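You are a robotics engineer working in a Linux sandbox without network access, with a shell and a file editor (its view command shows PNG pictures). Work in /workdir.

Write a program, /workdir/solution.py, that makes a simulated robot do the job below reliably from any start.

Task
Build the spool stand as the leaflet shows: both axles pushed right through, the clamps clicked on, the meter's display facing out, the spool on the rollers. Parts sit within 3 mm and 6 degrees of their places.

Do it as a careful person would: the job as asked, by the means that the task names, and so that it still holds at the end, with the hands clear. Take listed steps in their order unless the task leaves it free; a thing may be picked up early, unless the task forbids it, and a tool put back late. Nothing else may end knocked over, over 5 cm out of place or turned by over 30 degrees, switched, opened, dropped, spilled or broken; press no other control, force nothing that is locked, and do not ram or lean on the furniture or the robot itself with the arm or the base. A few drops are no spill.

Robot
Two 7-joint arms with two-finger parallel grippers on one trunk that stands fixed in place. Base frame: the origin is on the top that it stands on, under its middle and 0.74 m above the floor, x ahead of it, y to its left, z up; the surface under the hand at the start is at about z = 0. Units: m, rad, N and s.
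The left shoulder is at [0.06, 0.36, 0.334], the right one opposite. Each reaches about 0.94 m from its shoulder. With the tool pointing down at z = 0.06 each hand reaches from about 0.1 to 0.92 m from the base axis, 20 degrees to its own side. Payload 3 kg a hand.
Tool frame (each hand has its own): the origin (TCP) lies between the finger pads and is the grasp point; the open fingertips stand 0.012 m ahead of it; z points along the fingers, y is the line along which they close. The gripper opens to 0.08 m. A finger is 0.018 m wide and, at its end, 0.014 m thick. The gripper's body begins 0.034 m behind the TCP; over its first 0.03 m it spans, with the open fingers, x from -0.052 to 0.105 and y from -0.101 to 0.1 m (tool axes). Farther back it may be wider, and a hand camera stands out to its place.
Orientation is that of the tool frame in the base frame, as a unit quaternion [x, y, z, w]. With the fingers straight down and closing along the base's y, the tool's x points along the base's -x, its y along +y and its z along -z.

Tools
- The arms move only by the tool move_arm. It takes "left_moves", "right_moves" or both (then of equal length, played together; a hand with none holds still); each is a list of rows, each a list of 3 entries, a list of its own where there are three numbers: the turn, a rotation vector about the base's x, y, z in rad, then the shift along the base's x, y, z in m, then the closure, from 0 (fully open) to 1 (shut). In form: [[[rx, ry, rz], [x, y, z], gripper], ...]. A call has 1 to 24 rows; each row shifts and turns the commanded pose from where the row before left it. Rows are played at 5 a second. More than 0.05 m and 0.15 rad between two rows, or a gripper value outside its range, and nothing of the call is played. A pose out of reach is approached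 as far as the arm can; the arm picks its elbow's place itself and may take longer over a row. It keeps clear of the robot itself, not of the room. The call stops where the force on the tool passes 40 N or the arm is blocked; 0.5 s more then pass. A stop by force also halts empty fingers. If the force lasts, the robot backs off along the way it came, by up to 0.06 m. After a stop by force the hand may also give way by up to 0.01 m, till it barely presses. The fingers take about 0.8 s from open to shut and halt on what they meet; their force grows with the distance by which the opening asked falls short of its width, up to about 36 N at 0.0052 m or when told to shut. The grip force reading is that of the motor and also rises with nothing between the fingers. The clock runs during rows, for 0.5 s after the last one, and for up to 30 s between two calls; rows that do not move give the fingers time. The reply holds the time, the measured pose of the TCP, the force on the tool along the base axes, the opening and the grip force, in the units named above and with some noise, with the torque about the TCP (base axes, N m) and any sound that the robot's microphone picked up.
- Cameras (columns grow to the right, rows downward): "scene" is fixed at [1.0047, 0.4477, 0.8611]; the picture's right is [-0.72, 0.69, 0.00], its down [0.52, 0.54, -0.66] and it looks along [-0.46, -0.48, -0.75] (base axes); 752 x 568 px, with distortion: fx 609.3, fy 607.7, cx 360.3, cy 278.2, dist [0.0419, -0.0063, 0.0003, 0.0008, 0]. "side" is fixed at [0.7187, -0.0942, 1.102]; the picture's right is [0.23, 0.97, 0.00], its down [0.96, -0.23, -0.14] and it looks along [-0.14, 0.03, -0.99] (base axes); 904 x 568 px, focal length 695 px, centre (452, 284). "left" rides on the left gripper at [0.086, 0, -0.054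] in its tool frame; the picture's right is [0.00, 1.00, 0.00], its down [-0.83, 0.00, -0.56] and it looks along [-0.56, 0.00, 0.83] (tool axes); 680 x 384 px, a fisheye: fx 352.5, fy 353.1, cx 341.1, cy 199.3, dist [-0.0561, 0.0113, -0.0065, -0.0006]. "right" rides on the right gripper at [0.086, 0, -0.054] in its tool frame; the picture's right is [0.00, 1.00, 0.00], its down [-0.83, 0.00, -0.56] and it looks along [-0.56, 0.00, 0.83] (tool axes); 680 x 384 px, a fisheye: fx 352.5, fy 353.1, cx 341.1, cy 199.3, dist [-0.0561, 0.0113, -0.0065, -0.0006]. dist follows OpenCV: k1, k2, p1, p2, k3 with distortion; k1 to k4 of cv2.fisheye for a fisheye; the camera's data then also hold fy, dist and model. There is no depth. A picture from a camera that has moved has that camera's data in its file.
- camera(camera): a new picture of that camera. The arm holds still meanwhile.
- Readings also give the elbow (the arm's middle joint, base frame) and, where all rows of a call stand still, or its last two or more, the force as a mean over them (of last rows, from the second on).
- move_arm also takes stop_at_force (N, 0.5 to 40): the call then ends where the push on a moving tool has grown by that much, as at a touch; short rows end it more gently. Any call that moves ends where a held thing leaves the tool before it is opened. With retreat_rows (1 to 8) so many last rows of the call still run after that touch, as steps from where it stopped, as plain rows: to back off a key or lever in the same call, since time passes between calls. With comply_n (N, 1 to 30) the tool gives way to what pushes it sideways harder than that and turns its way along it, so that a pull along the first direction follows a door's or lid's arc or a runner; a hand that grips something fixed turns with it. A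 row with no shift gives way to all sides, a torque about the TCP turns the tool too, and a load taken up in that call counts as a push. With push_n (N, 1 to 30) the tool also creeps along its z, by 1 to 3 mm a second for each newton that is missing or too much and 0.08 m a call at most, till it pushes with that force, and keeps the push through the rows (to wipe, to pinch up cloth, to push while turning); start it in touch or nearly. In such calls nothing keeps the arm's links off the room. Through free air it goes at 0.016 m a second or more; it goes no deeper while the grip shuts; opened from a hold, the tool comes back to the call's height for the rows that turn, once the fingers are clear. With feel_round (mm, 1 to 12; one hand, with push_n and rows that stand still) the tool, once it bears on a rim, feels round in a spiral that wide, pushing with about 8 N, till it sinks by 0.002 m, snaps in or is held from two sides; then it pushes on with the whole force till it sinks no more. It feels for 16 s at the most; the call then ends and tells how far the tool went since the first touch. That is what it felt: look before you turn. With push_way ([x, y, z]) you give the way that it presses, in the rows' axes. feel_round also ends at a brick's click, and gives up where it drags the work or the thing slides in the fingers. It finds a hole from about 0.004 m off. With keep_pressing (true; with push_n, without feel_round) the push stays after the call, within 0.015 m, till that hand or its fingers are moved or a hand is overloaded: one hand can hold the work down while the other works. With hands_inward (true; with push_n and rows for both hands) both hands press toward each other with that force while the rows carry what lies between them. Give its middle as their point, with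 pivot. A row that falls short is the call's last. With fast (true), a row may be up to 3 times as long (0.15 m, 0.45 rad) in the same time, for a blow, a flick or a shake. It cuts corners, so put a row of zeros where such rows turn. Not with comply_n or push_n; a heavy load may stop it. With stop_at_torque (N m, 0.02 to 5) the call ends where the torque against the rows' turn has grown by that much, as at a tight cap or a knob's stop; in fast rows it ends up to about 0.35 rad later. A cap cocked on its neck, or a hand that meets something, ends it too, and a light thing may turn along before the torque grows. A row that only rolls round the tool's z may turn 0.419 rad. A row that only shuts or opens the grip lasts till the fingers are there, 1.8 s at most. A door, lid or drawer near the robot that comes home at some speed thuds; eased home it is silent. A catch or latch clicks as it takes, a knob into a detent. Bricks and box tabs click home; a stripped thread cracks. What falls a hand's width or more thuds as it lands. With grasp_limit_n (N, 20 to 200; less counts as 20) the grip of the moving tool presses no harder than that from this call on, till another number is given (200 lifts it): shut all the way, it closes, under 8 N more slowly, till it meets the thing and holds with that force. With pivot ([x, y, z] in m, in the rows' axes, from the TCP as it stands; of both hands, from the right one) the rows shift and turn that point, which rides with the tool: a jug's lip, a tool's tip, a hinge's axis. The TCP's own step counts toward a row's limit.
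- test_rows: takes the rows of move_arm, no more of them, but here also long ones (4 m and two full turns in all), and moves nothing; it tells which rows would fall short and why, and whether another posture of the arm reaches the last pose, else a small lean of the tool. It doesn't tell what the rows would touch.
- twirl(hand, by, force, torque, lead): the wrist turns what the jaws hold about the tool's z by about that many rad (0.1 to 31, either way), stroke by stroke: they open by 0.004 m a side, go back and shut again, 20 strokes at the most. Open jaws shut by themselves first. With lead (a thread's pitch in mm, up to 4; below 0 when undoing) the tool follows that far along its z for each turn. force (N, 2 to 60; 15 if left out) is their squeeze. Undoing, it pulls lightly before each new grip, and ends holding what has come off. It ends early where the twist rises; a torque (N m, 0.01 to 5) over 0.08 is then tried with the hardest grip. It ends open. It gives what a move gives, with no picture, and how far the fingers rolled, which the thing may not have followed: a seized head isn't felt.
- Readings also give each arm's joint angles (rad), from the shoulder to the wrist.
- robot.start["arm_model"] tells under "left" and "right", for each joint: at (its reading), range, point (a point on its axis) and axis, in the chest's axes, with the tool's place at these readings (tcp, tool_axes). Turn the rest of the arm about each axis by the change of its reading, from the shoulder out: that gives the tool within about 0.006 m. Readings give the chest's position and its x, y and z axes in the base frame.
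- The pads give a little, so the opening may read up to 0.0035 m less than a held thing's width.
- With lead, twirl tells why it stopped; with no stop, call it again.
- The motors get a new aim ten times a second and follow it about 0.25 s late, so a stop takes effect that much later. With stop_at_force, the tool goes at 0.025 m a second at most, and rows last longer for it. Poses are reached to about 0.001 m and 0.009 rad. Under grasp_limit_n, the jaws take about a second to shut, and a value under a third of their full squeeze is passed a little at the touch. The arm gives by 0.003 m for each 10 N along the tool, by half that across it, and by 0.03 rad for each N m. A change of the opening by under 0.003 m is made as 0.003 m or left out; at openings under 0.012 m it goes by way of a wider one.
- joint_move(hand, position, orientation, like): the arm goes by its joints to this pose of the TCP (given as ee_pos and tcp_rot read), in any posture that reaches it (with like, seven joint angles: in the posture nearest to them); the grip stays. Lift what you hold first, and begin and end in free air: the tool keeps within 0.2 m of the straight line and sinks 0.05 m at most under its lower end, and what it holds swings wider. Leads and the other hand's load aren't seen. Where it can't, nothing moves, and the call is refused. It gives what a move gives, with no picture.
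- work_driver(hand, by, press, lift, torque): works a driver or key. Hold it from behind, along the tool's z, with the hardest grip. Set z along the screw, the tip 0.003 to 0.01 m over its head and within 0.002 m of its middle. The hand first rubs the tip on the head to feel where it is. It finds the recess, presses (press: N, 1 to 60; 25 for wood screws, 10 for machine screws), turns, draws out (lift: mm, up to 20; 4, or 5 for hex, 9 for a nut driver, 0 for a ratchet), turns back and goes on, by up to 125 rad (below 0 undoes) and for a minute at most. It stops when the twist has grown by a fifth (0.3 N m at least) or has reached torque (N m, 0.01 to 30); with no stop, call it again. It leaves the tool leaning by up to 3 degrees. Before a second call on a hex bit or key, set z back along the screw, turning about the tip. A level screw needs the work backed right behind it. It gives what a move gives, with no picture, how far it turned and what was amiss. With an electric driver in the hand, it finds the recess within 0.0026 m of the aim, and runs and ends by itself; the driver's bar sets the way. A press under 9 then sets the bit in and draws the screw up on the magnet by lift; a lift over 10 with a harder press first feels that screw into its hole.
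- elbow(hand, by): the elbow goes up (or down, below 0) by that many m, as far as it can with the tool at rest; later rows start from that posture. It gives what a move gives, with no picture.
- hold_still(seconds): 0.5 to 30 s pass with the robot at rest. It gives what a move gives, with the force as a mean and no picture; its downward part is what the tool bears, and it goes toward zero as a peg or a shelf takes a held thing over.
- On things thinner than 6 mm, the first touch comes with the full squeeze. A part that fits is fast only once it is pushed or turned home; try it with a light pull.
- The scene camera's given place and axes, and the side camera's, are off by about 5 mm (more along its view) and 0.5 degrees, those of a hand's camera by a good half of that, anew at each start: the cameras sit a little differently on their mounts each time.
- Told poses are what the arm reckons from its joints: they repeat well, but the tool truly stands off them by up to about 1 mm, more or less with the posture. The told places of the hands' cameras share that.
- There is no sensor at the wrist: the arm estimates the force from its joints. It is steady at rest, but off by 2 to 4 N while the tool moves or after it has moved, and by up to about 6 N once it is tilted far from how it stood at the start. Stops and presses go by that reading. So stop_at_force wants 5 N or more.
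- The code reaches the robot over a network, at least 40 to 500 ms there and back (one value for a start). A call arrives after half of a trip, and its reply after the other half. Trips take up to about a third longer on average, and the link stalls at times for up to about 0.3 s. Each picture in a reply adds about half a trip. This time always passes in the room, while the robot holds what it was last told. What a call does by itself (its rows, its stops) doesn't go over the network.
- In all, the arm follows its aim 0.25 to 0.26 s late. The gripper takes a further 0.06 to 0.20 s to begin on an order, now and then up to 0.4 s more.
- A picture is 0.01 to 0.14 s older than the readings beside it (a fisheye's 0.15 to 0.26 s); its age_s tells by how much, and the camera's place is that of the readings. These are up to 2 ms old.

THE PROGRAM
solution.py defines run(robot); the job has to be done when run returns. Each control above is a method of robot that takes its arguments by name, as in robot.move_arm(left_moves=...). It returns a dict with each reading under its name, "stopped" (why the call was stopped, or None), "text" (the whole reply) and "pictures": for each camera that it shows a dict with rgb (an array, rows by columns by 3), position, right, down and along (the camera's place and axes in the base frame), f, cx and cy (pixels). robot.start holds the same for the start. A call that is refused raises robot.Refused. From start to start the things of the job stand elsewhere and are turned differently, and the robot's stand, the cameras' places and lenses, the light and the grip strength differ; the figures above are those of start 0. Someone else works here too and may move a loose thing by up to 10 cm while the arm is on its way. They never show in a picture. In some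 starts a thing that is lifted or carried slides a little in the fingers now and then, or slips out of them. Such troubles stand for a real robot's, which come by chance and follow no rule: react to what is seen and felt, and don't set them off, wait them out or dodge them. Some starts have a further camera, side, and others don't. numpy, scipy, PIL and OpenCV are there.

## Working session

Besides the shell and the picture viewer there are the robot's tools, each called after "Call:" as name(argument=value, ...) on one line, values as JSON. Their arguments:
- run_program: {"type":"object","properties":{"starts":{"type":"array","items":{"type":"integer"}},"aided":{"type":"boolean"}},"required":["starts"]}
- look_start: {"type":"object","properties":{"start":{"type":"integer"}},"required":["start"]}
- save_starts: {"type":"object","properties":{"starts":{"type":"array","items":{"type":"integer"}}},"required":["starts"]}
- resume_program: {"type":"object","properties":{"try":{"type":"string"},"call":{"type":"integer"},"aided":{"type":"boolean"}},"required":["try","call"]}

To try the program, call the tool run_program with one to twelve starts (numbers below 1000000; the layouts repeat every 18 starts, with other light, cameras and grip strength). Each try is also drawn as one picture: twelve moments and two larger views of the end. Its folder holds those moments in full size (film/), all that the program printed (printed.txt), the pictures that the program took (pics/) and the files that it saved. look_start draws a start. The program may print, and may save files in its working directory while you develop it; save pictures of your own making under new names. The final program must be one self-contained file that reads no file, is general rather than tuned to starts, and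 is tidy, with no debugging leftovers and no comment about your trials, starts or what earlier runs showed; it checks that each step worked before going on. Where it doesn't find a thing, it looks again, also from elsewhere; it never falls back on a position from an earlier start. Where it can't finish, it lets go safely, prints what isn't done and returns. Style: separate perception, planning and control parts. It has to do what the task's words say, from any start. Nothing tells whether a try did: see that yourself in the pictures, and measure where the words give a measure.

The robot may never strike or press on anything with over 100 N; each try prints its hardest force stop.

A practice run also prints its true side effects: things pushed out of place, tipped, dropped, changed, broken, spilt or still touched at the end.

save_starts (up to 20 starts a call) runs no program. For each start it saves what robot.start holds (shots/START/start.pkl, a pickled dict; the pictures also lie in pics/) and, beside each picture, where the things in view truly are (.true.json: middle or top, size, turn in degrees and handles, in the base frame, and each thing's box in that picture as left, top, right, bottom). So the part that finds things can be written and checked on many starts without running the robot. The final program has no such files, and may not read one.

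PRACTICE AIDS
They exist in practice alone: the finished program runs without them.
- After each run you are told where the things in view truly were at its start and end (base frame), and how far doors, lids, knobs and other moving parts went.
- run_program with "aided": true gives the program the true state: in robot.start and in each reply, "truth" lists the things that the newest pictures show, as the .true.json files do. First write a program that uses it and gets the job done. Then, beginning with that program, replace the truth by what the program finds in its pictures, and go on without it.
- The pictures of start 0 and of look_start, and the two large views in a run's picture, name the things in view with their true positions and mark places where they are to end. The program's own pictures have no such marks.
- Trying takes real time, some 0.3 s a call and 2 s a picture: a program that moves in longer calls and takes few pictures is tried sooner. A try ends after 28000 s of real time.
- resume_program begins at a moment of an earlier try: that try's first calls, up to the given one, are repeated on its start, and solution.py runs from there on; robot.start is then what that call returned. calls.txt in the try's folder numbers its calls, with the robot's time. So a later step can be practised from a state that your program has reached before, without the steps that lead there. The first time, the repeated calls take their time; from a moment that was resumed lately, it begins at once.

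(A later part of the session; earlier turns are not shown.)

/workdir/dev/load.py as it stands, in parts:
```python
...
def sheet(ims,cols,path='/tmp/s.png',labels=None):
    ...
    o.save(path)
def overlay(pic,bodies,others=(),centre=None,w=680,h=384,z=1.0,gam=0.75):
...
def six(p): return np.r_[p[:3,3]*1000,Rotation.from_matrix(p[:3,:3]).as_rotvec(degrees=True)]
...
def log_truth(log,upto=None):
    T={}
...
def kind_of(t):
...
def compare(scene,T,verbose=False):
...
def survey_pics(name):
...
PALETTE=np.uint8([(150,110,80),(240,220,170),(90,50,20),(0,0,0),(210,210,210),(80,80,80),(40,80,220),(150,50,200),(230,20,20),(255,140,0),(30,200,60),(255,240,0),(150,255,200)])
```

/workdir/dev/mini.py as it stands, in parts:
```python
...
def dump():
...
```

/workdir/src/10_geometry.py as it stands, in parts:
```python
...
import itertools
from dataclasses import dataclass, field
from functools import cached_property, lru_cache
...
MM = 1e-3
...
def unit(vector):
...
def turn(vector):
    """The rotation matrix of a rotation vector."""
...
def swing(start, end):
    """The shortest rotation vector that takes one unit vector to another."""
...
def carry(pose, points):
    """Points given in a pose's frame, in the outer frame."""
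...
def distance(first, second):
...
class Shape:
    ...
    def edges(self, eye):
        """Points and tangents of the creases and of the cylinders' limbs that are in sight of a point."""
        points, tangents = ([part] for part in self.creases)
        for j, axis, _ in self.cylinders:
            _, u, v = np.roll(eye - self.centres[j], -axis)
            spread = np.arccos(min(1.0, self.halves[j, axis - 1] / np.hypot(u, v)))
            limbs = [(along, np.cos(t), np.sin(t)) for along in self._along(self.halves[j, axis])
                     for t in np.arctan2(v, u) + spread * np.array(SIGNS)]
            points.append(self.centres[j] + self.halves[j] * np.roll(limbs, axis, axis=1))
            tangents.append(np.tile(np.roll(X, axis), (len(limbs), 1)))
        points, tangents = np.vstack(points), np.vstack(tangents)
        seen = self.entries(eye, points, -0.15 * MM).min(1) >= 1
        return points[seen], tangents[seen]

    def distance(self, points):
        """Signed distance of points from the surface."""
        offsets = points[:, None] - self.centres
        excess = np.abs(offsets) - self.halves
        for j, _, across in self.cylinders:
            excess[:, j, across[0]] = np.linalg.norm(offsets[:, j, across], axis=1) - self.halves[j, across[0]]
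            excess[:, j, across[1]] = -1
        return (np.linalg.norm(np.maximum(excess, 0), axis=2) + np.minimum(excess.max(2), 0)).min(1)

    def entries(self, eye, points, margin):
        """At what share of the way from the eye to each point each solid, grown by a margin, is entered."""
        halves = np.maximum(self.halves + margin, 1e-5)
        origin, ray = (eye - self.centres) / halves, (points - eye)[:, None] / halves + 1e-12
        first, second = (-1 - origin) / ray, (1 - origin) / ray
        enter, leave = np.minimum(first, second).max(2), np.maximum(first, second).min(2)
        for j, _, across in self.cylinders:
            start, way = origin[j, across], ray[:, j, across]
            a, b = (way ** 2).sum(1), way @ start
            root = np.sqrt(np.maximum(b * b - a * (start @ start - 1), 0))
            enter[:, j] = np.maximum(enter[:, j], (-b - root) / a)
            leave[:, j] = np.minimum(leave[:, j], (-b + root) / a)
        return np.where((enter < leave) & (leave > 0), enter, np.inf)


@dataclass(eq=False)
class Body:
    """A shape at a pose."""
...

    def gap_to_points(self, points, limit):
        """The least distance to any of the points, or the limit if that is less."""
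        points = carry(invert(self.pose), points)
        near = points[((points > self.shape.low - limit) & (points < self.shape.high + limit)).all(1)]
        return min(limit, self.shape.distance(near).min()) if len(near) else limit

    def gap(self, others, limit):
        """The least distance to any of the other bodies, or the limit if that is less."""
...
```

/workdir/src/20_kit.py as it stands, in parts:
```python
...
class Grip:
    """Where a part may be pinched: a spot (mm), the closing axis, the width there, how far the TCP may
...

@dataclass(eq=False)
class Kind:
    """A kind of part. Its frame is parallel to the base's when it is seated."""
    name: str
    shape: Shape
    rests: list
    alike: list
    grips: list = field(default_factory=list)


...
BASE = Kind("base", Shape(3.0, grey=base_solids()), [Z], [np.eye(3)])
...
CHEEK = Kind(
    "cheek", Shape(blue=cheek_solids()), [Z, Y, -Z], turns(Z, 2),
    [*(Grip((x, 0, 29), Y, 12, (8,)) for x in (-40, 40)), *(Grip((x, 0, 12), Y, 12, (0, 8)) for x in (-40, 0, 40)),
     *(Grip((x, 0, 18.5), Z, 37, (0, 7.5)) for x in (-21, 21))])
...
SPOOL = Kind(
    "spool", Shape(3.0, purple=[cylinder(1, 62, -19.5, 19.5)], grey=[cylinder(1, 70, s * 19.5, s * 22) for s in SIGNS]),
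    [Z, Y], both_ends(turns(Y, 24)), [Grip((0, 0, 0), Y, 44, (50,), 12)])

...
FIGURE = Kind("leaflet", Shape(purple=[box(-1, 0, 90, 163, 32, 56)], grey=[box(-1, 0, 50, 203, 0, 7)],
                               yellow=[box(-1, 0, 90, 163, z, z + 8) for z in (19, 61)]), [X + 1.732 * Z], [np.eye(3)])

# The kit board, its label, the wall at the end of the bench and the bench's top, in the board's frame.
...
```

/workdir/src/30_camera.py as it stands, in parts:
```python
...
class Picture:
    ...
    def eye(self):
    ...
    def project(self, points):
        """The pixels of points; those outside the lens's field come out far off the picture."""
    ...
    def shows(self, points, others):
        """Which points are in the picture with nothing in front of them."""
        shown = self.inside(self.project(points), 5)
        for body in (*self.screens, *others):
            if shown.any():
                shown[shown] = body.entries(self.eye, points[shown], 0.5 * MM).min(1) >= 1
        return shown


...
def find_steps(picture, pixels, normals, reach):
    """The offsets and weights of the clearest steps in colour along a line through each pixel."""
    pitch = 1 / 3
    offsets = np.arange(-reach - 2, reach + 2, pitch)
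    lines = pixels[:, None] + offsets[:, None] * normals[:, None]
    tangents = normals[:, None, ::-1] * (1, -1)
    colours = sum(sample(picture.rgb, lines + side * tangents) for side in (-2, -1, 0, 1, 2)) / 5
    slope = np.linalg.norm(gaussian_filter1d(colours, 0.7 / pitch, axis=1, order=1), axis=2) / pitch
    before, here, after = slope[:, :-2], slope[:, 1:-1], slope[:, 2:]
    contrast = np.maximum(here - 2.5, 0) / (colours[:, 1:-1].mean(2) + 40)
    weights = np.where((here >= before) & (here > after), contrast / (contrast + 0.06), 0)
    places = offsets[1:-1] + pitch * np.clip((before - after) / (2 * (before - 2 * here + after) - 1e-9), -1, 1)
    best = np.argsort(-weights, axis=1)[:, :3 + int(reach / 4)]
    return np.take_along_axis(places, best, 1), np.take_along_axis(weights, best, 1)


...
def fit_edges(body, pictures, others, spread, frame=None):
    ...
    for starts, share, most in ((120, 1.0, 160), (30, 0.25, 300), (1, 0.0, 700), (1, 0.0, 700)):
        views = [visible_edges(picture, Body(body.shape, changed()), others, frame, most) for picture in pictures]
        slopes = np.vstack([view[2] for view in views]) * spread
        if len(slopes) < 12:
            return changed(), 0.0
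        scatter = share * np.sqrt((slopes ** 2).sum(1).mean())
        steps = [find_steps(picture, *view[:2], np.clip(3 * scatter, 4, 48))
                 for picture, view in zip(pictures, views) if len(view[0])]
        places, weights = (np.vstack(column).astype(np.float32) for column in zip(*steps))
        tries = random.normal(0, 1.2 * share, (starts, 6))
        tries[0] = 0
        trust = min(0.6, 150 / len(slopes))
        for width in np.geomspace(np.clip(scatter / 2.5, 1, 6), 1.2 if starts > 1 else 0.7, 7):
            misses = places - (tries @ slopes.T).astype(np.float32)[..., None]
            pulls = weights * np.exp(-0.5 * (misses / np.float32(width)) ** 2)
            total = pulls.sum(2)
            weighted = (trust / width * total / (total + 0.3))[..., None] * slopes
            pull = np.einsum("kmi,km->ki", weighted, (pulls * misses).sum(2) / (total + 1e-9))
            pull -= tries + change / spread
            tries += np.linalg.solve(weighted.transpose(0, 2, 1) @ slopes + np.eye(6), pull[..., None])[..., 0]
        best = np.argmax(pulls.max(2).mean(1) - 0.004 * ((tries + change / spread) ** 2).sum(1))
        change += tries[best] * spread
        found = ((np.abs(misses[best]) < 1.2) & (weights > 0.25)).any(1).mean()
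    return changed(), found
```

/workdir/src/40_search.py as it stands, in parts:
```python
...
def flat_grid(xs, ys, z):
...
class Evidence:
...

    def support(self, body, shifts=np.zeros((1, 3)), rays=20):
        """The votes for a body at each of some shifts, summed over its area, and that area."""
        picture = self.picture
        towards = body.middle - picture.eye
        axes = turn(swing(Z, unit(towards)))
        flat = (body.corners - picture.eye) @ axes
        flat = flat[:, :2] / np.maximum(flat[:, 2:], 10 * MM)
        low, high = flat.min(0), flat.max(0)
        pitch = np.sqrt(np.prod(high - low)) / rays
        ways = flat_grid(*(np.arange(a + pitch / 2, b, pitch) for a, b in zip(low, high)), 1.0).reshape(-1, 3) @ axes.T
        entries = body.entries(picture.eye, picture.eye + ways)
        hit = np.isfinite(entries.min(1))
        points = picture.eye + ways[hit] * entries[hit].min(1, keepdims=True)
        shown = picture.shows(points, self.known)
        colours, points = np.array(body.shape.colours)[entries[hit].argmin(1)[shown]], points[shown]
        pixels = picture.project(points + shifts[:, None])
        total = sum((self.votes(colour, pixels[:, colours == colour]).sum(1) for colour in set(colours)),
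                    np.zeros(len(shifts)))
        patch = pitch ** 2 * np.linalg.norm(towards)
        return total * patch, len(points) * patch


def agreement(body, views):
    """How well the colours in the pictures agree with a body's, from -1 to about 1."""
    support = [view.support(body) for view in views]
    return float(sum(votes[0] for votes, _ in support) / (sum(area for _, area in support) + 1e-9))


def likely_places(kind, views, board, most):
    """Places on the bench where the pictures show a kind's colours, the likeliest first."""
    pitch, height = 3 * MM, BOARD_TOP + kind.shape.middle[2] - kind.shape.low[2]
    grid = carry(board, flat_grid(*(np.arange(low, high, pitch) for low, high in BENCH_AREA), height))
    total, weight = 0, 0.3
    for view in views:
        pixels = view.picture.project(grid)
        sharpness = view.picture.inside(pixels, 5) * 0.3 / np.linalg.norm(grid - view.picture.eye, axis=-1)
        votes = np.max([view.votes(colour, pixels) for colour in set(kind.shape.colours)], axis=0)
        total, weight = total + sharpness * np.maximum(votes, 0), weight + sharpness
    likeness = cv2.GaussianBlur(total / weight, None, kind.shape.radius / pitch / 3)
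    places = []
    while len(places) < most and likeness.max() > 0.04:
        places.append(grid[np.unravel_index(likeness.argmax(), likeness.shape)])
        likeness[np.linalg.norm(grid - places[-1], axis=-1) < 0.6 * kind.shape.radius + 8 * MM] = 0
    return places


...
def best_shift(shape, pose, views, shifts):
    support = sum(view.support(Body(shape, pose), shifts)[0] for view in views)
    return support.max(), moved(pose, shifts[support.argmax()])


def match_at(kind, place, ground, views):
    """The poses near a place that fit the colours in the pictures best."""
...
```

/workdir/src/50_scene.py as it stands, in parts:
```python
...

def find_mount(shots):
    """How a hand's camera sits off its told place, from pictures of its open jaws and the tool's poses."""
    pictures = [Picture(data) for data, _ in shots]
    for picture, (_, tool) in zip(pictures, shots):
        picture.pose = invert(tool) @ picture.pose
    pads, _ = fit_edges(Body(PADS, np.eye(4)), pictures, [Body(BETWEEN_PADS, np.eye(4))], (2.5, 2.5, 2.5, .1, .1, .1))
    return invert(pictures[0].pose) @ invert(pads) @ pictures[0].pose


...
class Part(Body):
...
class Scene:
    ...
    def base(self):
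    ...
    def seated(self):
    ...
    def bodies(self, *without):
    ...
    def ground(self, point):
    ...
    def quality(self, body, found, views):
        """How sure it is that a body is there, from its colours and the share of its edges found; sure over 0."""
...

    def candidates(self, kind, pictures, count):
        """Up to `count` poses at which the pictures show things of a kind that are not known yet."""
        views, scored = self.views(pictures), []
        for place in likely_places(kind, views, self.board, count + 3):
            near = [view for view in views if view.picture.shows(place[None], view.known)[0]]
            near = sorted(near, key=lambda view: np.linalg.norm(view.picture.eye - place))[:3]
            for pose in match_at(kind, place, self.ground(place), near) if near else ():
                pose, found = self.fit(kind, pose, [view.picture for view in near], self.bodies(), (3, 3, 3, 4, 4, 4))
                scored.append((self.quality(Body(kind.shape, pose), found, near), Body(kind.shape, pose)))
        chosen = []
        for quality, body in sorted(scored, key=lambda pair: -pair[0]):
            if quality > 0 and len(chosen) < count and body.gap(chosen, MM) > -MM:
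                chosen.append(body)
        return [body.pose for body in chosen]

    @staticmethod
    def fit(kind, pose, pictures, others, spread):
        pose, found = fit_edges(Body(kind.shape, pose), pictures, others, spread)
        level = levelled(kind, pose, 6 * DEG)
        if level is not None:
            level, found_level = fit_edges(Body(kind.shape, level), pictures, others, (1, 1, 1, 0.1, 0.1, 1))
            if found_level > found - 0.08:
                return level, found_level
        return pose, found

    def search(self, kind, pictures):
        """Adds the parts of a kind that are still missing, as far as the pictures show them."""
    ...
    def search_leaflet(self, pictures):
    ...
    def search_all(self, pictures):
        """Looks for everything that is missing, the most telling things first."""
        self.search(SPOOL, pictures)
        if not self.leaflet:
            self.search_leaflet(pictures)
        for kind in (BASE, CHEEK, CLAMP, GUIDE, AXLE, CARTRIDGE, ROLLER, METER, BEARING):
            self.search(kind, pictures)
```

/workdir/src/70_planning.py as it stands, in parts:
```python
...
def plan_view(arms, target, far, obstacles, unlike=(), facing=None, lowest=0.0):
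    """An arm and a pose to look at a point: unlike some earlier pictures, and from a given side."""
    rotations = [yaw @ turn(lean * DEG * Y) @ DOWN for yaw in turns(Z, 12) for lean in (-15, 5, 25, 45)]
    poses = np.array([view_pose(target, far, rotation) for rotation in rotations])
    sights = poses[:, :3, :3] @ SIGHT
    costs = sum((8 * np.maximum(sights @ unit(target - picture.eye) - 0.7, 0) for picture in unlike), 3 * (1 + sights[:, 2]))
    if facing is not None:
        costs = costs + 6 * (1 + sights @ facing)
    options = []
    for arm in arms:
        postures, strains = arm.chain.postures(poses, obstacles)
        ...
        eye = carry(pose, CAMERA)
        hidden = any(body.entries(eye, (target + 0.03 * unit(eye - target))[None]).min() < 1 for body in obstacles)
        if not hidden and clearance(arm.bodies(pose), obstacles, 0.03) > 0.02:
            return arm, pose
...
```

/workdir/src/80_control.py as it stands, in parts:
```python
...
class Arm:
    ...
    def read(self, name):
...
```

View /tmp/s.png

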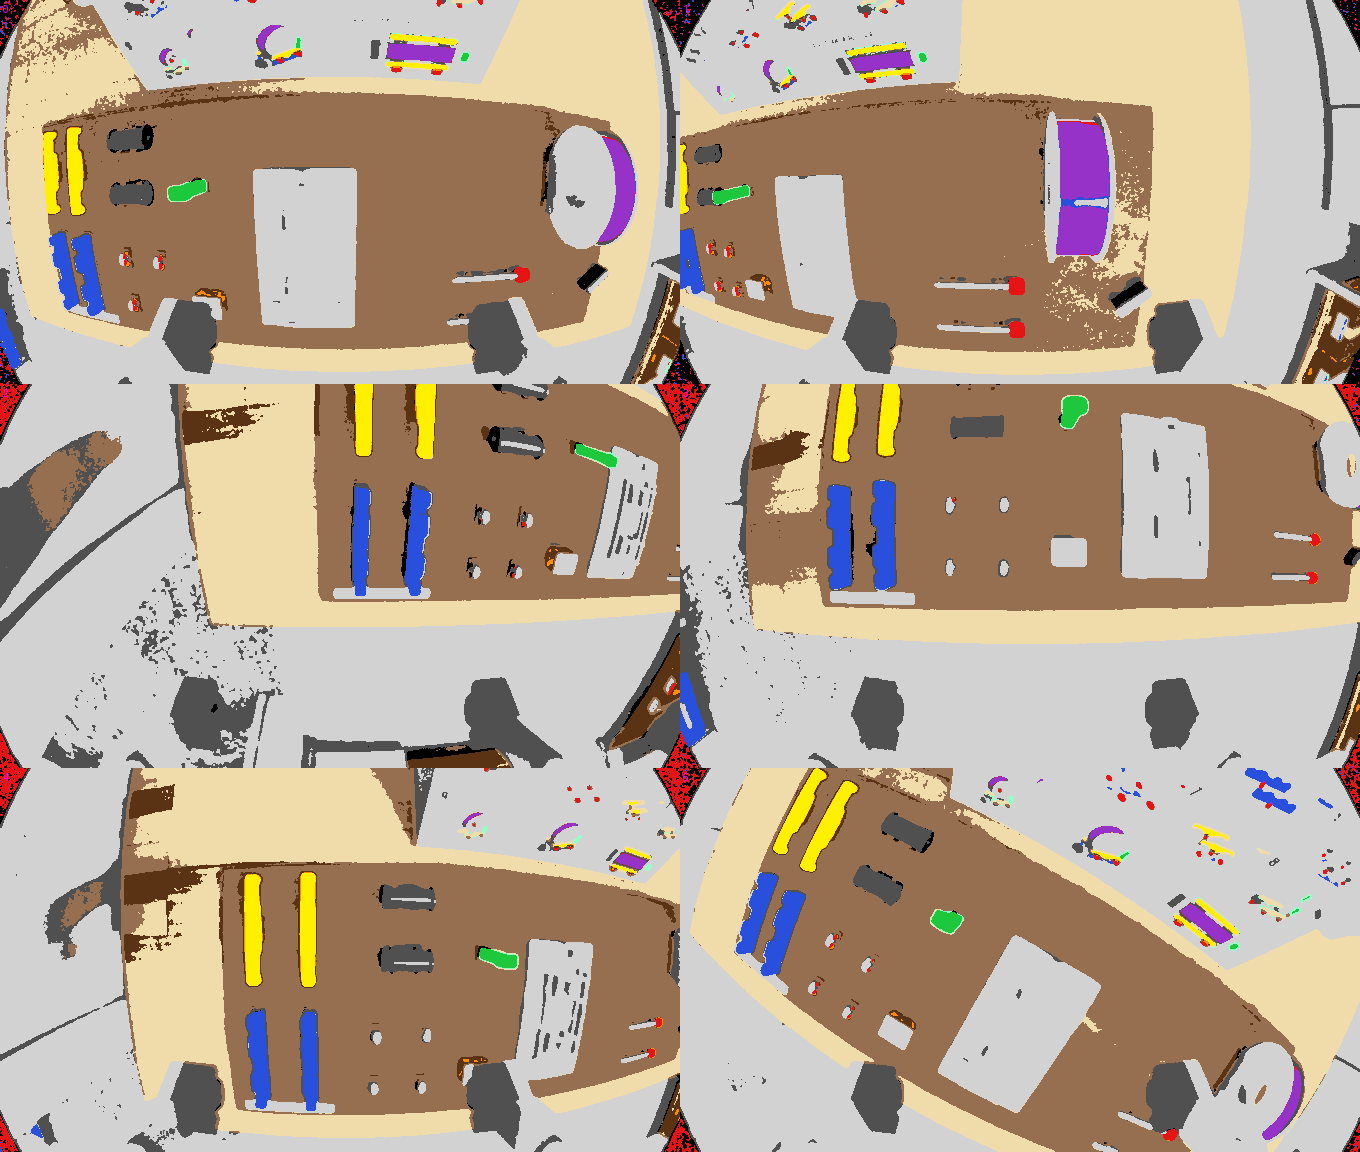

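```bash
cd /workdir && python - <<'EOF'
import re
p='src/10_geometry.py'; s=open(p).read()
a=s.index('    def distance(self, points):'); b=s.index('@dataclass(eq=False)\nclass Body')
s=s[:a]+'''    def distance(self, points):
        """Signed distance of points from the surface."""
        offsets = points.T[:, None] - self.centres.T[..., None]
        excess = np.abs(offsets) - self.halves.T[..., None]
        for j, _, (u, v) in self.cylinders:
            excess[u, j], excess[v, j] = np.hypot(offsets[u, j], offsets[v, j]) - self.halves[j, u], -1
        return (np.sqrt((np.maximum(excess, 0) ** 2).sum(0)) + np.minimum(excess.max(0), 0)).min(0)

    def entries(self, eye, points, margin):
        """At what share of the way from the eye to each point each solid, grown by a margin, is entered."""
        halves = np.maximum(self.halves + margin, 1e-5).T[..., None]
        origin = (eye - self.centres).T[..., None] / halves
        ray = np.ascontiguousarray((points - eye).T + 1e-12)[:, None] / halves
        middle, half = -origin / ray, np.abs(1 / ray)
        enter, leave = (middle - half).max(0), (middle + half).min(0)
        for j, _, across in self.cylinders:
            start, way = origin[across, j, 0], ray[across, j]
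            a, b = (way ** 2).sum(0), start @ way
            root = np.sqrt(np.maximum(b * b - a * (start @ start - 1), 0))
            enter[j], leave[j] = np.maximum(enter[j], (-b - root) / a), np.minimum(leave[j], (-b + root) / a)
        return np.where((enter < leave) & (leave > 0), enter, np.inf)


'''+s[b:]
s=s.replace("self.entries(eye, points, -0.15 * MM).min(1) >= 1","self.entries(eye, points, -0.15 * MM).min(0) >= 1")
s=s.replace('''    def gap_to_points(''','''    def hides(self, eye, points):
        """Which of some points the body hides from an eye."""
        towards, rays = self.middle - eye, points - eye
        shares = np.clip(rays @ towards / (rays ** 2).sum(1), 0, 1)
        hidden = np.linalg.norm(shares[:, None] * rays - towards, axis=1) < self.shape.radius
        if hidden.any():
            hidden[hidden] = self.entries(eye, points[hidden], 0.5 * MM).min(0) < 1
        return hidden

    def overlaps(self, other):
        """Whether the middle of one of the body's solids lies inside another body."""
        return other.gap_to_points(carry(self.pose, self.shape.centres), MM) < 0

    def gap_to_points(''')
open(p,'w').write(s)
p='src/30_camera.py'; s=open(p).read()
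s=s.replace('''            if shown.any():
                shown[shown] = body.entries(self.eye, points[shown], 0.5 * MM).min(1) >= 1
''','''            shown[shown] = ~body.hides(self.eye, points[shown])
''')
s=s.replace('''    return np.take_along_axis(places, best, 1), np.take_along_axis(weights, best, 1)''','''    return np.take_along_axis(places, best, 1).T, np.take_along_axis(weights, best, 1).T''')
s=s.replace('''np.vstack(column).astype(np.float32) for column in zip(*steps))''','''np.hstack(column).astype(np.float32) for column in zip(*steps))''')
s=s.replace('''misses = places - (tries @ slopes.T).astype(np.float32)[..., None]''','''misses = places - (tries @ slopes.T).astype(np.float32)[:, None]''')
s=s.replace("total = pulls.sum(2)","total = pulls.sum(1)").replace("(pulls * misses).sum(2)","(pulls * misses).sum(1)").replace("pulls.max(2).mean(1)","pulls.max(1).mean(1)").replace("(weights > 0.25)).any(1).mean()","(weights > 0.25)).any(0).mean()")
s=s.replace("np.hstack(column).astype(np.float32)","np.float32(np.hstack(column), order=\"C\")")
open(p,'w').write(s)
p='src/70_planning.py'; s=open(p).read()
s=s.replace("any(body.entries(eye, (target + 0.03 * unit(eye - target))[None]).min() < 1 for body in obstacles)","any(body.hides(eye, (target + 0.03 * unit(eye - target))[None]) for body in obstacles)")
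open(p,'w').write(s)

p='src/40_search.py'; s=open(p).read()
a=s.index('    def support(self'); b=s.index('def likely_places')
s=s[:a]+'''    def support(self, body, shifts=np.zeros((1, 3)), rays=20):
        """For each of a body's colours: its votes at some shifts, summed over its area, and that area."""
        picture = self.picture
        towards = body.middle - picture.eye
        axes = turn(swing(Z, unit(towards)))
        flat = (body.corners - picture.eye) @ axes
        flat = flat[:, :2] / np.maximum(flat[:, 2:], 10 * MM)
        low, high = flat.min(0), flat.max(0)
        pitch = np.sqrt(np.prod(high - low)) / rays
        ways = flat_grid(*(np.arange(a + pitch / 2, b, pitch) for a, b in zip(low, high)), 1.0).reshape(-1, 3) @ axes.T
        entries = body.entries(picture.eye, picture.eye + ways)
        hit = np.isfinite(entries.min(0))
        points = picture.eye + ways[hit] * entries.min(0)[hit, None]
        shown = picture.shows(points, self.known)
        colours = np.array(body.shape.colours)[entries.argmin(0)[hit][shown]]
        pixels = picture.project(points[shown] + shifts[:, None])
        rows = [np.r_[self.votes(colour, pixels[:, colours == colour]).sum(1), (colours == colour).sum()]
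                if colour in colours else np.zeros(len(shifts) + 1) for colour in dict.fromkeys(body.shape.colours)]
        return np.array(rows) * pitch ** 2 * np.linalg.norm(towards)


def agreement(body, views):
    """How well the pictures agree with a body's colours, the worst of them counting most; from -1 to about 1."""
    votes, areas = sum(view.support(body) for view in views).T
    overall = votes.sum() / (areas.sum() + 1e-9)
    return (overall + min([overall, *(votes / (areas + 1e-9))[areas > 0.12 * areas.sum()]])) / 2


'''+s[b:]
s=s.replace("for colour in set(kind.shape.colours)], axis=0)","for colour in kind.tells or set(kind.shape.colours)], axis=0)")
s=s.replace("support = sum(view.support(Body(shape, pose), shifts)[0] for view in views)","support = sum(view.support(Body(shape, pose), shifts)[:, :-1].sum(0) for view in views)")
open(p,'w').write(s)

p='src/20_kit.py'; s=open(p).read()
s=s.replace('''    """A kind of part. Its frame is parallel to the base's when it is seated."""''','''    """A kind of part, whose frame is parallel to the base's when it is seated.

    It can lie with any of `rests` up, looks and fits the same under the rotations `alike`, and is
    looked for by the colours in `tells`, or else by all of its colours.
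    """''')
s=s.replace("    grips: list = field(default_factory=list)\n","    grips: list = ()\n    tells: tuple = ()\n")
s=s.replace("[Grip((0, 0, 0), Y, 44, (50,), 12)])",'[Grip((0, 0, 0), Y, 44, (50,), 12)], ("purple",))')
s=s.replace("[X + 1.732 * Z], [np.eye(3)])",'\n              [X + 1.732 * Z], [np.eye(3)], tells=("purple",))').replace("(19, 61)]), \n","(19, 61)]),\n")
open(p,'w').write(s)
p='src/10_geometry.py'; s=open(p).read()
s=s.replace("from dataclasses import dataclass, field","from dataclasses import dataclass")
open(p,'w').write(s)

p='src/50_scene.py'; s=open(p).read()
s=s.replace("body.gap(chosen, MM) > -MM:","not any(body.overlaps(other) for other in chosen):")
s=s.replace('''        self.search(SPOOL, pictures)
        if not''','''        if not''').replace("for kind in (BASE, CHEEK,","for kind in (SPOOL, BASE, CHEEK,")
s=s.replace('''                scored.append((self.quality(Body(kind.shape, pose), found, near), Body(kind.shape, pose)))
''','''                scored.append((self.quality(Body(kind.shape, pose), found, near), Body(kind.shape, pose)))
                DBG and print(kind.name, place, six(pose), "found %.2f col %.2f q %.2f" % (found, agreement(scored[-1][1], near), scored[-1][0]))
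''')
s=s.replace("def find_mount","DBG = 0\ndef find_mount")
open(p,'w').write(s)
EOF
cat > /tmp/t.py <<'EOF'
import sys; sys.path.insert(0,'/workdir/dev')
import load; from load import *
import cProfile,pstats
R,job,pics,_=survey_pics('015_start0'); s=job.scene
load.DBG=1
pr=cProfile.Profile(); pr.enable()
s.search_leaflet(pics); print(s.leaflet); s.search(SPOOL,pics); 
pr.disable(); pstats.Stats(pr).sort_stats('tottime').print_stats(8)
EOF
python /tmp/t.py | cut -c1-150
```

```text
Traceback (most recent call last):
  File "/tmp/t.py", line 4, in <module>
    R,job,pics,_=survey_pics('015_start0'); s=job.scene
                 ~~~~~~~~~~~^^^^^^^^^^^^^^
  File "/workdir/dev/load.py", line 77, in survey_pics
    R=Replay(name); job=Job(R)
                        ~~~^^^
  File "/workdir/src/90_job.py", line 12, in __init__
    self.scene = Scene([Picture(data) for data in robot.start["pictures"].values()])
                 ~~~~~^^^^^^^^^^^^^^^^^^^^^^^^^^^^^^^^^^^^^^^^^^^^^^^^^^^^^^^^^^^^^^
  File "/workdir/src/50_scene.py", line 41, in __init__
    self.board = find_board(pictures)
                 ~~~~~~~~~~^^^^^^^^^^
  File "/workdir/src/40_search.py", line 61, in find_board
    return fit_edges(Body(BOARD, highest(matches)), pictures, [], (6, 6, 0.1, 0.01, 0.01, 1))[0]
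           ~~~~~~~~~^^^^^^^^^^^^^^^^^^^^^^^^^^^^^^^^^^^^^^^^^^^^^^^^^^^^^^^^^^^^^^^^^^^^^^^^^
  File "/workdir/src/30_camera.py", line 115, in fit_edges
    places, weights = (np.float32(np.hstack(column), order="C") for column in zip(*steps))
    ^^^^^^^^^^^^^^^
  File "/workdir/src/30_camera.py", line 115, in <genexpr>
    places, weights = (np.float32(np.hstack(column), order="C") for column in zip(*steps))
                       ~~~~~~~~~~^^^^^^^^^^^^^^^^^^^^^^^^^^^^^^
TypeError: function takes at most 1 argument (2 given)
```

```bash
cd /workdir && sed -i 's/np.float32(np.hstack(column), order="C")/np.hstack(column).astype(np.float32, "C")/' src/30_camera.py && python /tmp/t.py | cut -c1-150
```

```text
leaflet [0.37 0.4  0.04] [483.49 446.37   5.05  33.98 -15.7  126.78] found 0.23 col -0.63 q -1.13
leaflet [0.37 0.4  0.04] [505.37 320.07  22.22   9.5  -26.2   62.63] found 0.31 col -0.74 q -1.25
leaflet [0.37 0.4  0.04] [540.33 371.9    5.49  22.74 -23.94  84.87] found 0.37 col -0.62 q -1.08
leaflet [0.42 0.34 0.04] [550.28 337.18  12.72  23.29 -23.63  86.94] found 0.28 col -0.57 q -1.04
leaflet [0.42 0.34 0.04] [516.37 338.22  12.43  23.43 -23.57  87.42] found 0.27 col -0.54 q -1.00
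leaflet [0.42 0.34 0.04] [544.64 369.38   5.53  28.43 -20.29 106.12] found 0.30 col -0.61 q -1.08
leaflet [0.27 0.12 0.04] [296.03 -11.74   4.94  -0.08 -30.01  -0.3 ] found 0.90 col 0.62 q 0.61
leaflet [0.27 0.12 0.04] [253.71 241.85  -3.33  26.78   1.32 176.76] found 0.75 col -0.67 q -1.05
leaflet [0.27 0.12 0.04] [ 228.63  242.7     7.79  -63.6    -2.54 -160.97] found 0.56 col -0.18 q -0.48
leaflet [0.41 0.44 0.04] [522.09 440.23   4.58  25.52 -22.3   95.22] found 0.21 col -0.96 q -1.54
leaflet [0.41 0.44 0.04] [501.06 384.71  -4.18  20.7  -25.    77.29] found 0.23 col -0.99 q -1.58
leaflet [0.41 0.44 0.04] [496.97 469.67   1.35  30.06 -19.07 112.17] found 0.14 col -0.93 q -1.53
[Body(shape=<load.Shape object at 0x7f62cc61ce60>, pose=array([[ 0.87,  0.  , -0.5 ,  0.3 ],
       [-0.  ,  1.  ,  0.  , -0.01],
       [ 0.5 , -0.  ,  0.87,  0.01],
       [ 0.  ,  0.  ,  0.  ,  1.  ]]))]
spool [0.4  0.36 0.08] [411.7  319.19  79.31  -0.02   0.    -0.1 ] found 0.93 col 0.79 q 0.71
spool [0.4  0.36 0.08] [411.7  319.19  79.3   -0.02   0.    -0.1 ] found 0.93 col 0.79 q 0.71
spool [0.4  0.36 0.08] [411.7  319.19  79.31   0.     0.04 179.9 ] found 0.93 col 0.79 q 0.71
spool [0.46 0.32 0.08] [411.58 319.09  79.86  -0.06   0.    -0.06] found 0.91 col 0.82 q 0.69
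spool [0.46 0.32 0.08] [411.58 319.09  79.86   0.     0.09 179.94] found 0.91 col 0.82 q 0.69
spool [0.46 0.32 0.08] [411.58 319.09  79.86  -0.06   0.    -0.06] found 0.91 col 0.82 q 0.69
spool [0.46 0.39 0.08] [415.16 340.76  81.61   0.     0.    35.4 ] found 0.20 col -0.26 q -0.67
spool [0.46 0.39 0.08] [418.25 341.31  80.96  -0.01  -0.    49.48] found 0.17 col -0.31 q -0.75
spool [0.46 0.39 0.08] [420.99 341.31  77.65  -0.    -0.   127.43] found 0.23 col -0.42 q -0.87
spool [0.4  0.43 0.08] [380.92 382.5   68.02  -0.    -0.   104.07] found 0.15 col -0.51 q -1.00
spool [0.4  0.43 0.08] [391.48 381.82  71.11  -0.    -0.    94.83] found 0.14 col -0.53 q -1.03
spool [0.4  0.43 0.08] [376.01 382.18  69.53  -0.    -0.   112.02] found 0.17 col -0.55 q -1.04
         1610218 function calls (1601378 primitive calls) in 8.454 seconds

   Ordered by: internal time
   List reduced from 326 to 8 due to restriction <8>

   ncalls  tottime  percall  cumtime  percall filename:lineno(function)
   111041    1.217    0.000    1.217    0.000 {method 'reduce' of 'numpy.ufunc' objects}
       46    0.909    0.020    4.682    0.102 /workdir/src/30_camera.py:93(fit_edges)
     6148    0.870    0.000    1.209    0.000 /workdir/src/30_camera.py:26(project)
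     5158    0.501    0.000    0.501    0.000 {remap}
     4188    0.418    0.000    0.485    0.000 /workdir/src/10_geometry.py:182(entries)
      936    0.354    0.000    2.225    0.002 /workdir/src/40_search.py:101(support)
        8    0.336    0.042    0.941    0.118 /workdir/src/40_search.py:64(classify)
     1288    0.332    0.000    0.332    0.000 {built-in method numpy._core._multiarray_umath.c_einsum}
```

```bash
cd /workdir && python - <<'EOF'
p='src/50_scene.py'; s=open(p).read()
a=s.index('    def candidates('); b=s.index('    @staticmethod\n    def fit(')
s=s[:a]+'''    def candidates(self, kind, pictures, count):
        """Up to `count` poses at which the pictures show things of a kind that are not known yet."""
        views, scored, chosen = self.views(pictures), [], {}
        for place in likely_places(kind, views, self.board, 2 * count + 4):
            sure = [body for body, quality in chosen.items() if quality > 0.5]
            near = [view for view in views if view.picture.shows(place[None], view.known)[0]]
            near = sorted(near, key=lambda view: np.linalg.norm(view.picture.eye - place))[:3]
            if len(sure) >= count or not near or any(body.gap_to_points(place[None], 1) < 8 * MM for body in sure):
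                continue
            for pose in match_at(kind, place, self.ground(place), near):
                if agreement(Body(kind.shape, pose), near) > -0.15:
                    pose, found = self.fit(kind, pose, [view.picture for view in near], self.bodies(), (3, 3, 3, 4, 4, 4))
                    scored.append((self.quality(Body(kind.shape, pose), found, near), Body(kind.shape, pose)))
                    DBG and print(kind.name, place, six(pose), "found %.2f col %.2f q %.2f" % (found, agreement(scored[-1][1], near), scored[-1][0]))
            chosen = {}
            for quality, body in sorted(scored, key=lambda pair: -pair[0]):
                if quality > 0 and len(chosen) < count and not any(body.overlaps(other) for other in chosen):
                    chosen[body] = quality
        DBG is None and print(kind.name[:3], np.array(list(chosen.values())), end=" ")
        return [body.pose for body in chosen]

'''+s[b:]
open(p,'w').write(s)
EOF
cat > dev/t_search.py <<'EOF'
import sys; sys.path.insert(0,'/workdir/dev')
import load; from load import *
load.DBG=None
for n in sys.argv[1:]:
    t0=time.time(); R,job,pics,_=survey_pics(f'015_start{n}' if '_' not in n else n); t1=time.time(); job.scene.search_all(pics); s=job.scene
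    print('\n',n,'t %.1f %.1f'%(t1-t0,time.time()-t1),'mounts',*[six(a.mount)[:3] for a in job.arms],'base',six(s.base.pose) if s.base else None,'leaf',*[six(l.pose) for l in s.leaflet])
    print('   ',compare(s,log_truth(R.log),len(sys.argv)==2))
    pickle.dump([(p.kind.name,p.pose) for p in s.parts+[Part(l.shape,l.pose,FIGURE) for l in s.leaflet]],open(f'/tmp/parts{n}.pkl','wb'))
    sheet([overlay(p,s.parts+s.leaflet,w=680,h=384) for p in pics],2,f'/tmp/s{n}.png')
EOF
export OMP_NUM_THREADS=1 OPENBLAS_NUM_THREADS=1; (python dev/t_search.py 0 1 2 3 6 8 > /tmp/a.txt 2>&1 &  python dev/t_search.py 9 10 11 12 14 16 > /tmp/b.txt 2>&1; wait); cat /tmp/a.txt /tmp/b.txt
```

```text
lea [0.61] spo [0.71] bas [0.6] che [0.57 0.53] cla [0.66 0.64] gui [0.56] axl [0.55 0.49] car [0.37] rol [0.55 0.49] met [0.38] bea [0.22 0.18] 
 0 t 1.2 38.8 mounts [ 0.31 -0.88  3.67] [-0.52  0.04 -1.24] base [501.78 -11.84   6.66  -0.01  -0.02  -0.14] leaf [297.64 -11.85   6.12  -0.19 -29.96  -0.11]
    ['cheek [-0.5 -2.5  3. ]', 'cheek [-0.3 -2.7  2.3]', 'bearing [ 2.  -2.4  1.3]', 'MISSING bearing@[ 0.52 -0.27  0.02]', 'MISSING bearing@[ 0.52 -0.2   0.02]', 'axle [ 0.8 -2.4  1.7]', 'roller [ 0.1 -2.8 -1.3]', 'clamp [-0.3 -1.6  2.9]', 'clamp [-0.2 -1.8  2.5]']
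lea [0.55] spo [0.66] bas [0.56] che [0.64 0.59] cla [0.68 0.63] gui [0.59] axl [0.5  0.44] car [0.45] rol [0.46 0.45] met [] bea [0.28 0.11 0.04] 
 1 t 1.0 42.2 mounts [-2.31  0.02  4.8 ] [ 1.38  1.53 -1.33] base [501.66 -10.9    7.1   -0.    -0.01  -0.23] leaf [297.39 -11.45   6.98  -0.23 -29.95  -0.05]
    ['MISSING bearing@[ 0.59 -0.27  0.02]', 'MISSING bearing@[ 0.59 -0.2   0.02]', 'MISSING bearing@[ 0.52 -0.27  0.02]', 'axle [ 1.3 -2.4  1.2]', 'MISSING meter', 'EXTRA bearing@[0.65 0.45 0.01]', 'EXTRA bearing@[0.65 0.46 0.01]']
lea [0.53] spo [0.67] bas [0.58] che [0.66 0.65] cla [0.69 0.66] gui [0.56] axl [0.44] car [0.5] rol [0.55 0.52] met [] bea [0.3  0.07 0.06] 
 2 t 1.6 37.2 mounts [1.32 0.73 0.16] [-2.78  2.52 -0.28] base [501.42 -10.95   7.49  -0.01  -0.01  -0.02] leaf [296.91 -11.05   6.14  -0.18 -29.83   0.06]
    ['MISSING bearing@[ 0.59 -0.2   0.02]', 'MISSING axle@[0.59 0.22 0.02]', 'MISSING meter']
lea [0.64] spo [0.72] bas [0.63] che [0.62 0.61] cla [0.68 0.66] gui [0.59] axl [0.46 0.35] car [0.42] rol [0.51 0.48] met [] bea [0.36 0.27 0.25 0.09] 
 3 t 1.2 37.4 mounts [2.3  3.14 6.36] [ 0.02  3.35 -0.52] base [499.07 -11.     9.2    0.     0.    -0.04] leaf [295.39 -11.29   7.82   0.04 -29.9    0.05]
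    ['MISSING bearing@[ 0.59 -0.2   0.02]', 'MISSING bearing@[ 0.52 -0.27  0.02]', 'MISSING meter', 'EXTRA bearing@[0.2  0.19 0.01]', 'EXTRA bearing@[0.61 0.44 0.01]']
lea [0.53] spo [0.66] bas [0.61] che [0.65 0.63] cla [0.72 0.69] gui [0.66] axl [0.4  0.35] car [0.47] rol [0.59 0.48] met [] bea [0.14] 
 6 t 1.2 38.7 mounts [-2.2   3.4   1.89] [-1.37  2.48  2.11] base [500.37 -10.52   9.29  -0.01   0.01  -0.05] leaf [286.51  62.09   5.35  -0.72 -29.94   0.72]
    ['MISSING bearing@[ 0.59 -0.27  0.02]', 'MISSING bearing@[ 0.59 -0.2   0.02]', 'MISSING bearing@[ 0.52 -0.2   0.02]', 'axle [ 2.8 -1.6  1.7]', 'MISSING meter']
lea [0.51] spo [0.64] bas [0.45] che [0.63 0.59] cla [0.67 0.67] gui [0.55] axl [0.46 0.43] car [0.41] rol [0.59 0.42] met [] bea [0.16 0.16 0.11] 
 8 t 1.2 42.8 mounts [-0.26  2.63 -2.48] [-0.47  2.2  -2.12] base [500.56 -10.5    8.94  -0.    -0.    -0.48] leaf [277.82  57.47   4.91  -1.66 -29.74  -5.59]
    ['MISSING bearing@[ 0.52 -0.27  0.02]', 'MISSING bearing@[ 0.52 -0.2   0.02]', 'axle [ 0.7 -2.2  2. ]', 'roller [ 1.6 -0.9 -3.2]', 'MISSING meter', 'EXTRA bearing@[0.64 0.41 0.02]']
lea [0.54] spo [0.7] bas [0.5] che [0.54 0.49] cla [0.64 0.63] gui [0.56] axl [0.39] car [0.43] rol [0.41 0.34] met [0.06] bea [0.26 0.26 0.25] 
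 9 t 1.2 53.5 mounts [-0.85  1.81  0.12] [ 0.65 -0.74  4.43] base [501.36  -9.     9.89  -0.     0.01  -0.69] leaf [297.92 -13.76   5.57  -0.01 -29.87   0.32]
    ['cheek [ 3.5  0.1 -2. ]', 'MISSING bearing@[ 0.59 -0.27  0.02]', 'bearing [ 1.6  2.7 -2.3]', 'MISSING bearing@[ 0.52 -0.27  0.02]', 'bearing [ 3.2  3.5 -1.3]', 'roller [ 2.6  2.3 -0.8]', 'MISSING axle@[0.59 0.22 0.02]', 'roller [ 0.3  2.  -2.6]', 'axle [ 2.8 -2.1 -3.4]', 'cartridge [ 1.1 -1.  -3.7]', 'MISSING meter@[0.6  0.42 0.02]', 'guide [ 1.6  1.7 -2.1]', 'clamp [-1.7  1.9 -2.1]', 'clamp [-1.4  2.3 -1.6]', 'EXTRA meter@[0.69 0.19 0.02]', 'EXTRA bearing@[0.6  0.2  0.02]']
lea [0.62] spo [0.7] bas [0.58] che [0.67 0.66] cla [0.69 0.66] gui [0.59] axl [] car [0.47] rol [0.53 0.47] met [] bea [0.05] 
 10 t 1.2 38.2 mounts [ 1.02 -1.04 -3.53] [2.38 1.16 7.  ] base [501.25 -10.36  10.38  -0.     0.01  -0.26] leaf [296.13  -8.24  -0.56  -0.33 -30.44   0.13]
    ['MISSING bearing@[ 0.59 -0.27  0.02]', 'MISSING bearing@[ 0.59 -0.2   0.02]', 'MISSING bearing@[ 0.52 -0.27  0.02]', 'MISSING bearing@[ 0.52 -0.2   0.02]', 'MISSING axle', 'MISSING axle', 'MISSING meter', 'clamp [-1.4 -0.2 -2.8]', 'EXTRA bearing@[0.55 0.45 0.01]']
lea [0.54] spo [0.7] bas [0.59] che [0.63 0.58] cla [0.67 0.65] gui [0.51] axl [0.42 0.4 ] car [0.47] rol [0.47 0.46] met [] bea [0.28] 
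 11 t 2.1 38.1 mounts [ 1.49 -0.54  1.77] [2.49 0.67 1.36] base [ 500.72 -111.06    7.38   -0.      0.     -0.06] leaf [267.11 -34.9    5.77  -1.19 -29.93  -1.82]
    ['MISSING bearing@[ 0.59 -0.36  0.02]', 'MISSING bearing@[ 0.59 -0.3   0.02]', 'MISSING bearing@[ 0.52 -0.36  0.02]', 'axle [ 2.9 -0.7  0.8]', 'MISSING meter']
lea [0.59] spo [0.63] bas [0.58] che [0.66 0.62] cla [0.72 0.68] gui [0.62] axl [0.51] car [0.52] rol [0.61 0.56] met [] bea [0.37 0.28 0.05 0.03] 
 12 t 1.0 28.8 mounts [-0.15  2.59 -4.77] [ 0.41 -0.12  0.9 ] base [499.55  -9.81   8.89   0.     0.     0.02] leaf [296.22  -9.58   7.03   0.05 -29.83  -0.  ]
    ['MISSING axle@[0.59 0.22 0.02]', 'MISSING meter']
lea [0.57] spo [0.66] bas [0.56] che [0.66 0.57] cla [0.71 0.68] gui [0.62] axl [0.44 0.38] car [0.51] rol [0.61 0.53] met [] bea [] 
 14 t 1.0 29.0 mounts [ 1.51 -0.27 -0.91] [-0.35  2.41  3.66] base [500.94 -11.06   6.47   0.    -0.01  -0.15] leaf [297.28 -10.9    5.37  -0.   -29.83  -0.09]
    ['MISSING bearing', 'MISSING bearing', 'MISSING bearing', 'MISSING bearing', 'axle [ 3.4 -0.9  2.3]', 'roller [-0.1 -1.8 -2.6]', 'MISSING meter']
lea [0.56] spo [0.69] bas [0.56] che [0.59 0.57] cla [0.71 0.63] gui [0.58] axl [0.48 0.44] car [0.48] rol [0.53 0.5 ] met [0.01] bea [0.61 0.54 0.44 0.32] 
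 16 t 1.3 31.4 mounts [ 4.22  2.42 -2.58] [0.94 0.63 4.27] base [431.92  -6.73  10.24  -0.01  -0.    45.09] leaf [ 287.82 -154.35    9.05   11.73  -28.47   43.82]
    ['MISSING bearing@[ 0.62 -0.17  0.02]', 'axle [-0.6 -5.  -1.3]', 'axle [-1.  -4.6 -0.2]', 'meter [11.  -3.4  0.9]', 'spool [ 1.  -3.   0.1]', 'EXTRA bearing@[-0.04  0.28  0.01]']
```

```bash
cd /workdir && cat > dev/t_crops.py <<'EOF'
import sys; sys.path.insert(0,'/workdir/dev')
import load; from load import *
what=sys.argv[1]; ims=[]; labs=[]; W=int(sys.argv[2]); z=float(sys.argv[3])
for n in sys.argv[4:]:
    R,job,pics,_=survey_pics(f'015_start{n}'); s=job.scene; s.views(pics)
    T=[t for t in log_truth(R.log) if kind_of(t)==what]; c=np.mean([t['centre'] for t in T],0)
    near=sorted([p for p in pics if p.shows(c[None],[])[0]],key=lambda p:np.linalg.norm(p.eye-c))[:3]
    for p in near:
        ims.append(overlay(p,[],centre=c,w=W,h=W*3//4,z=z)); labs.append(n)
        u=p.project(c); M=np.array([[z,0,W/2-u[0]*z],[0,z,W*3//8-u[1]*z]])
        ims.append(cv2.warpAffine(PALETTE[p.classes],M,(W,W*3//4),flags=cv2.INTER_NEAREST)); labs.append('')
    for _ in range(6-2*len(near)): ims.append(ims[-1]*0); labs.append('')
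sheet(ims,6,labels=labs)
EOF
python dev/t_crops.py meter 220 3 1 2 3 6 9 10 12 16
```

```text
(no output)
```

View /tmp/s.png

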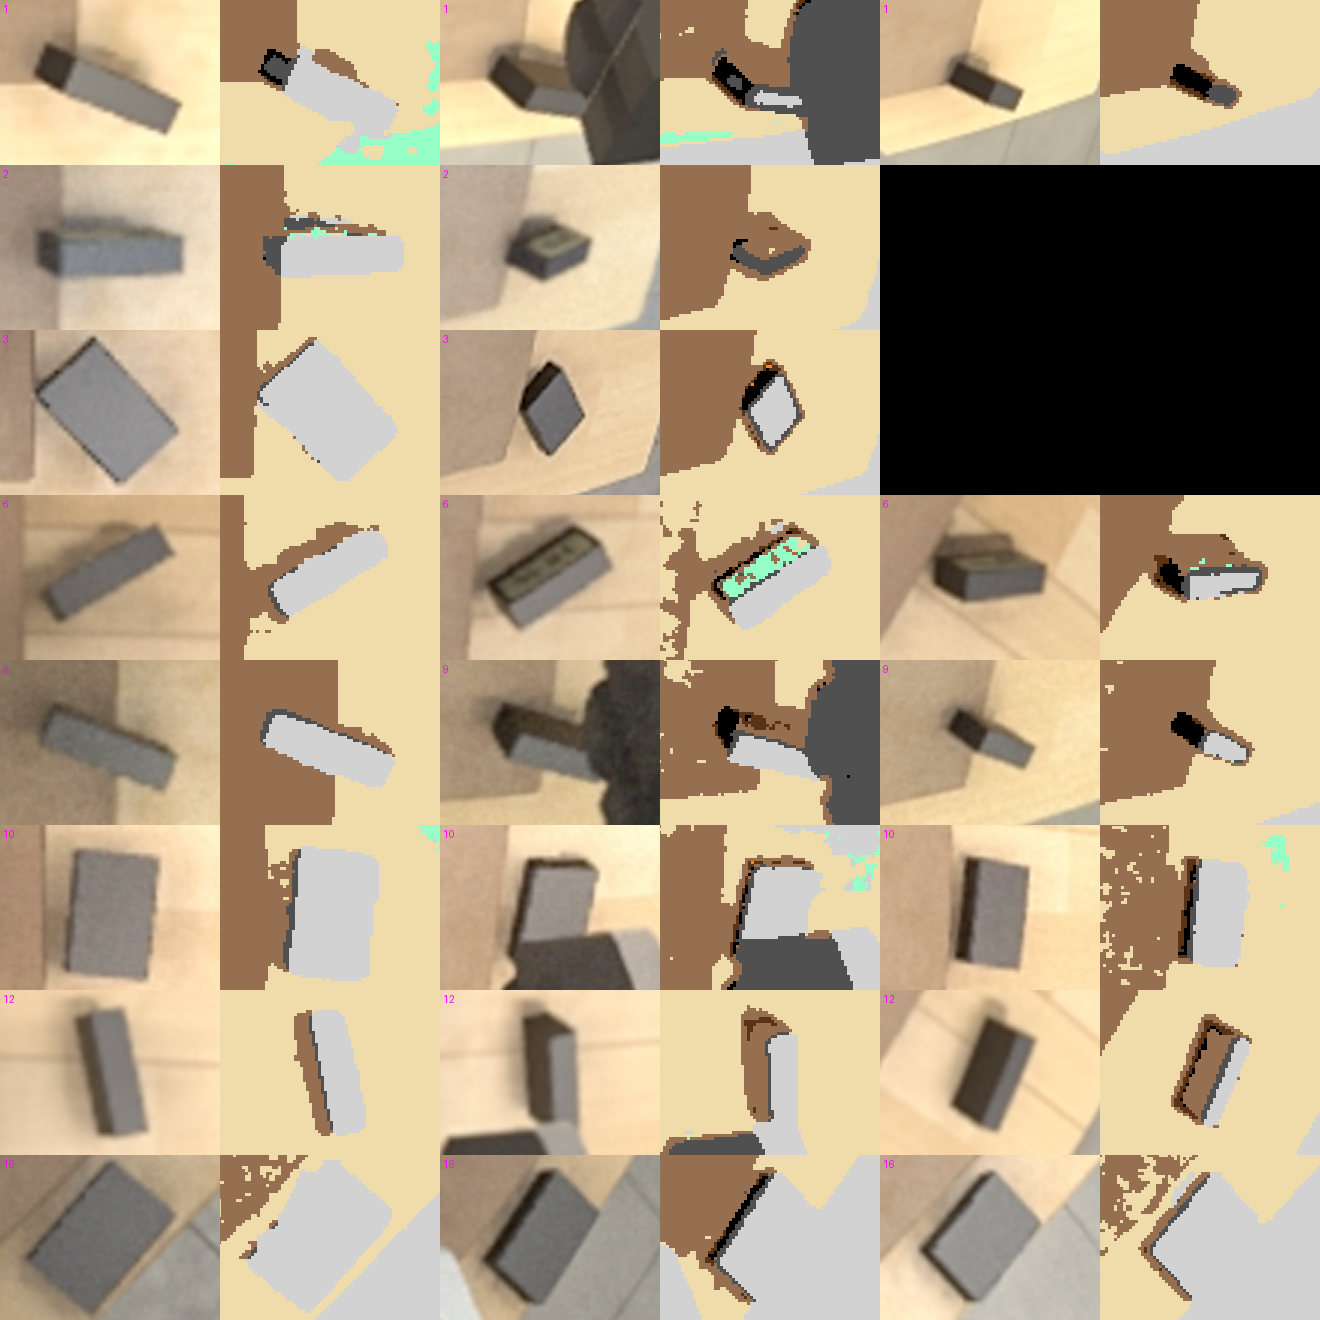

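```bash
cd /workdir && python dev/t_crops.py bearing 220 2 0 1 6 10 11 14
```

```text
(no output)
```

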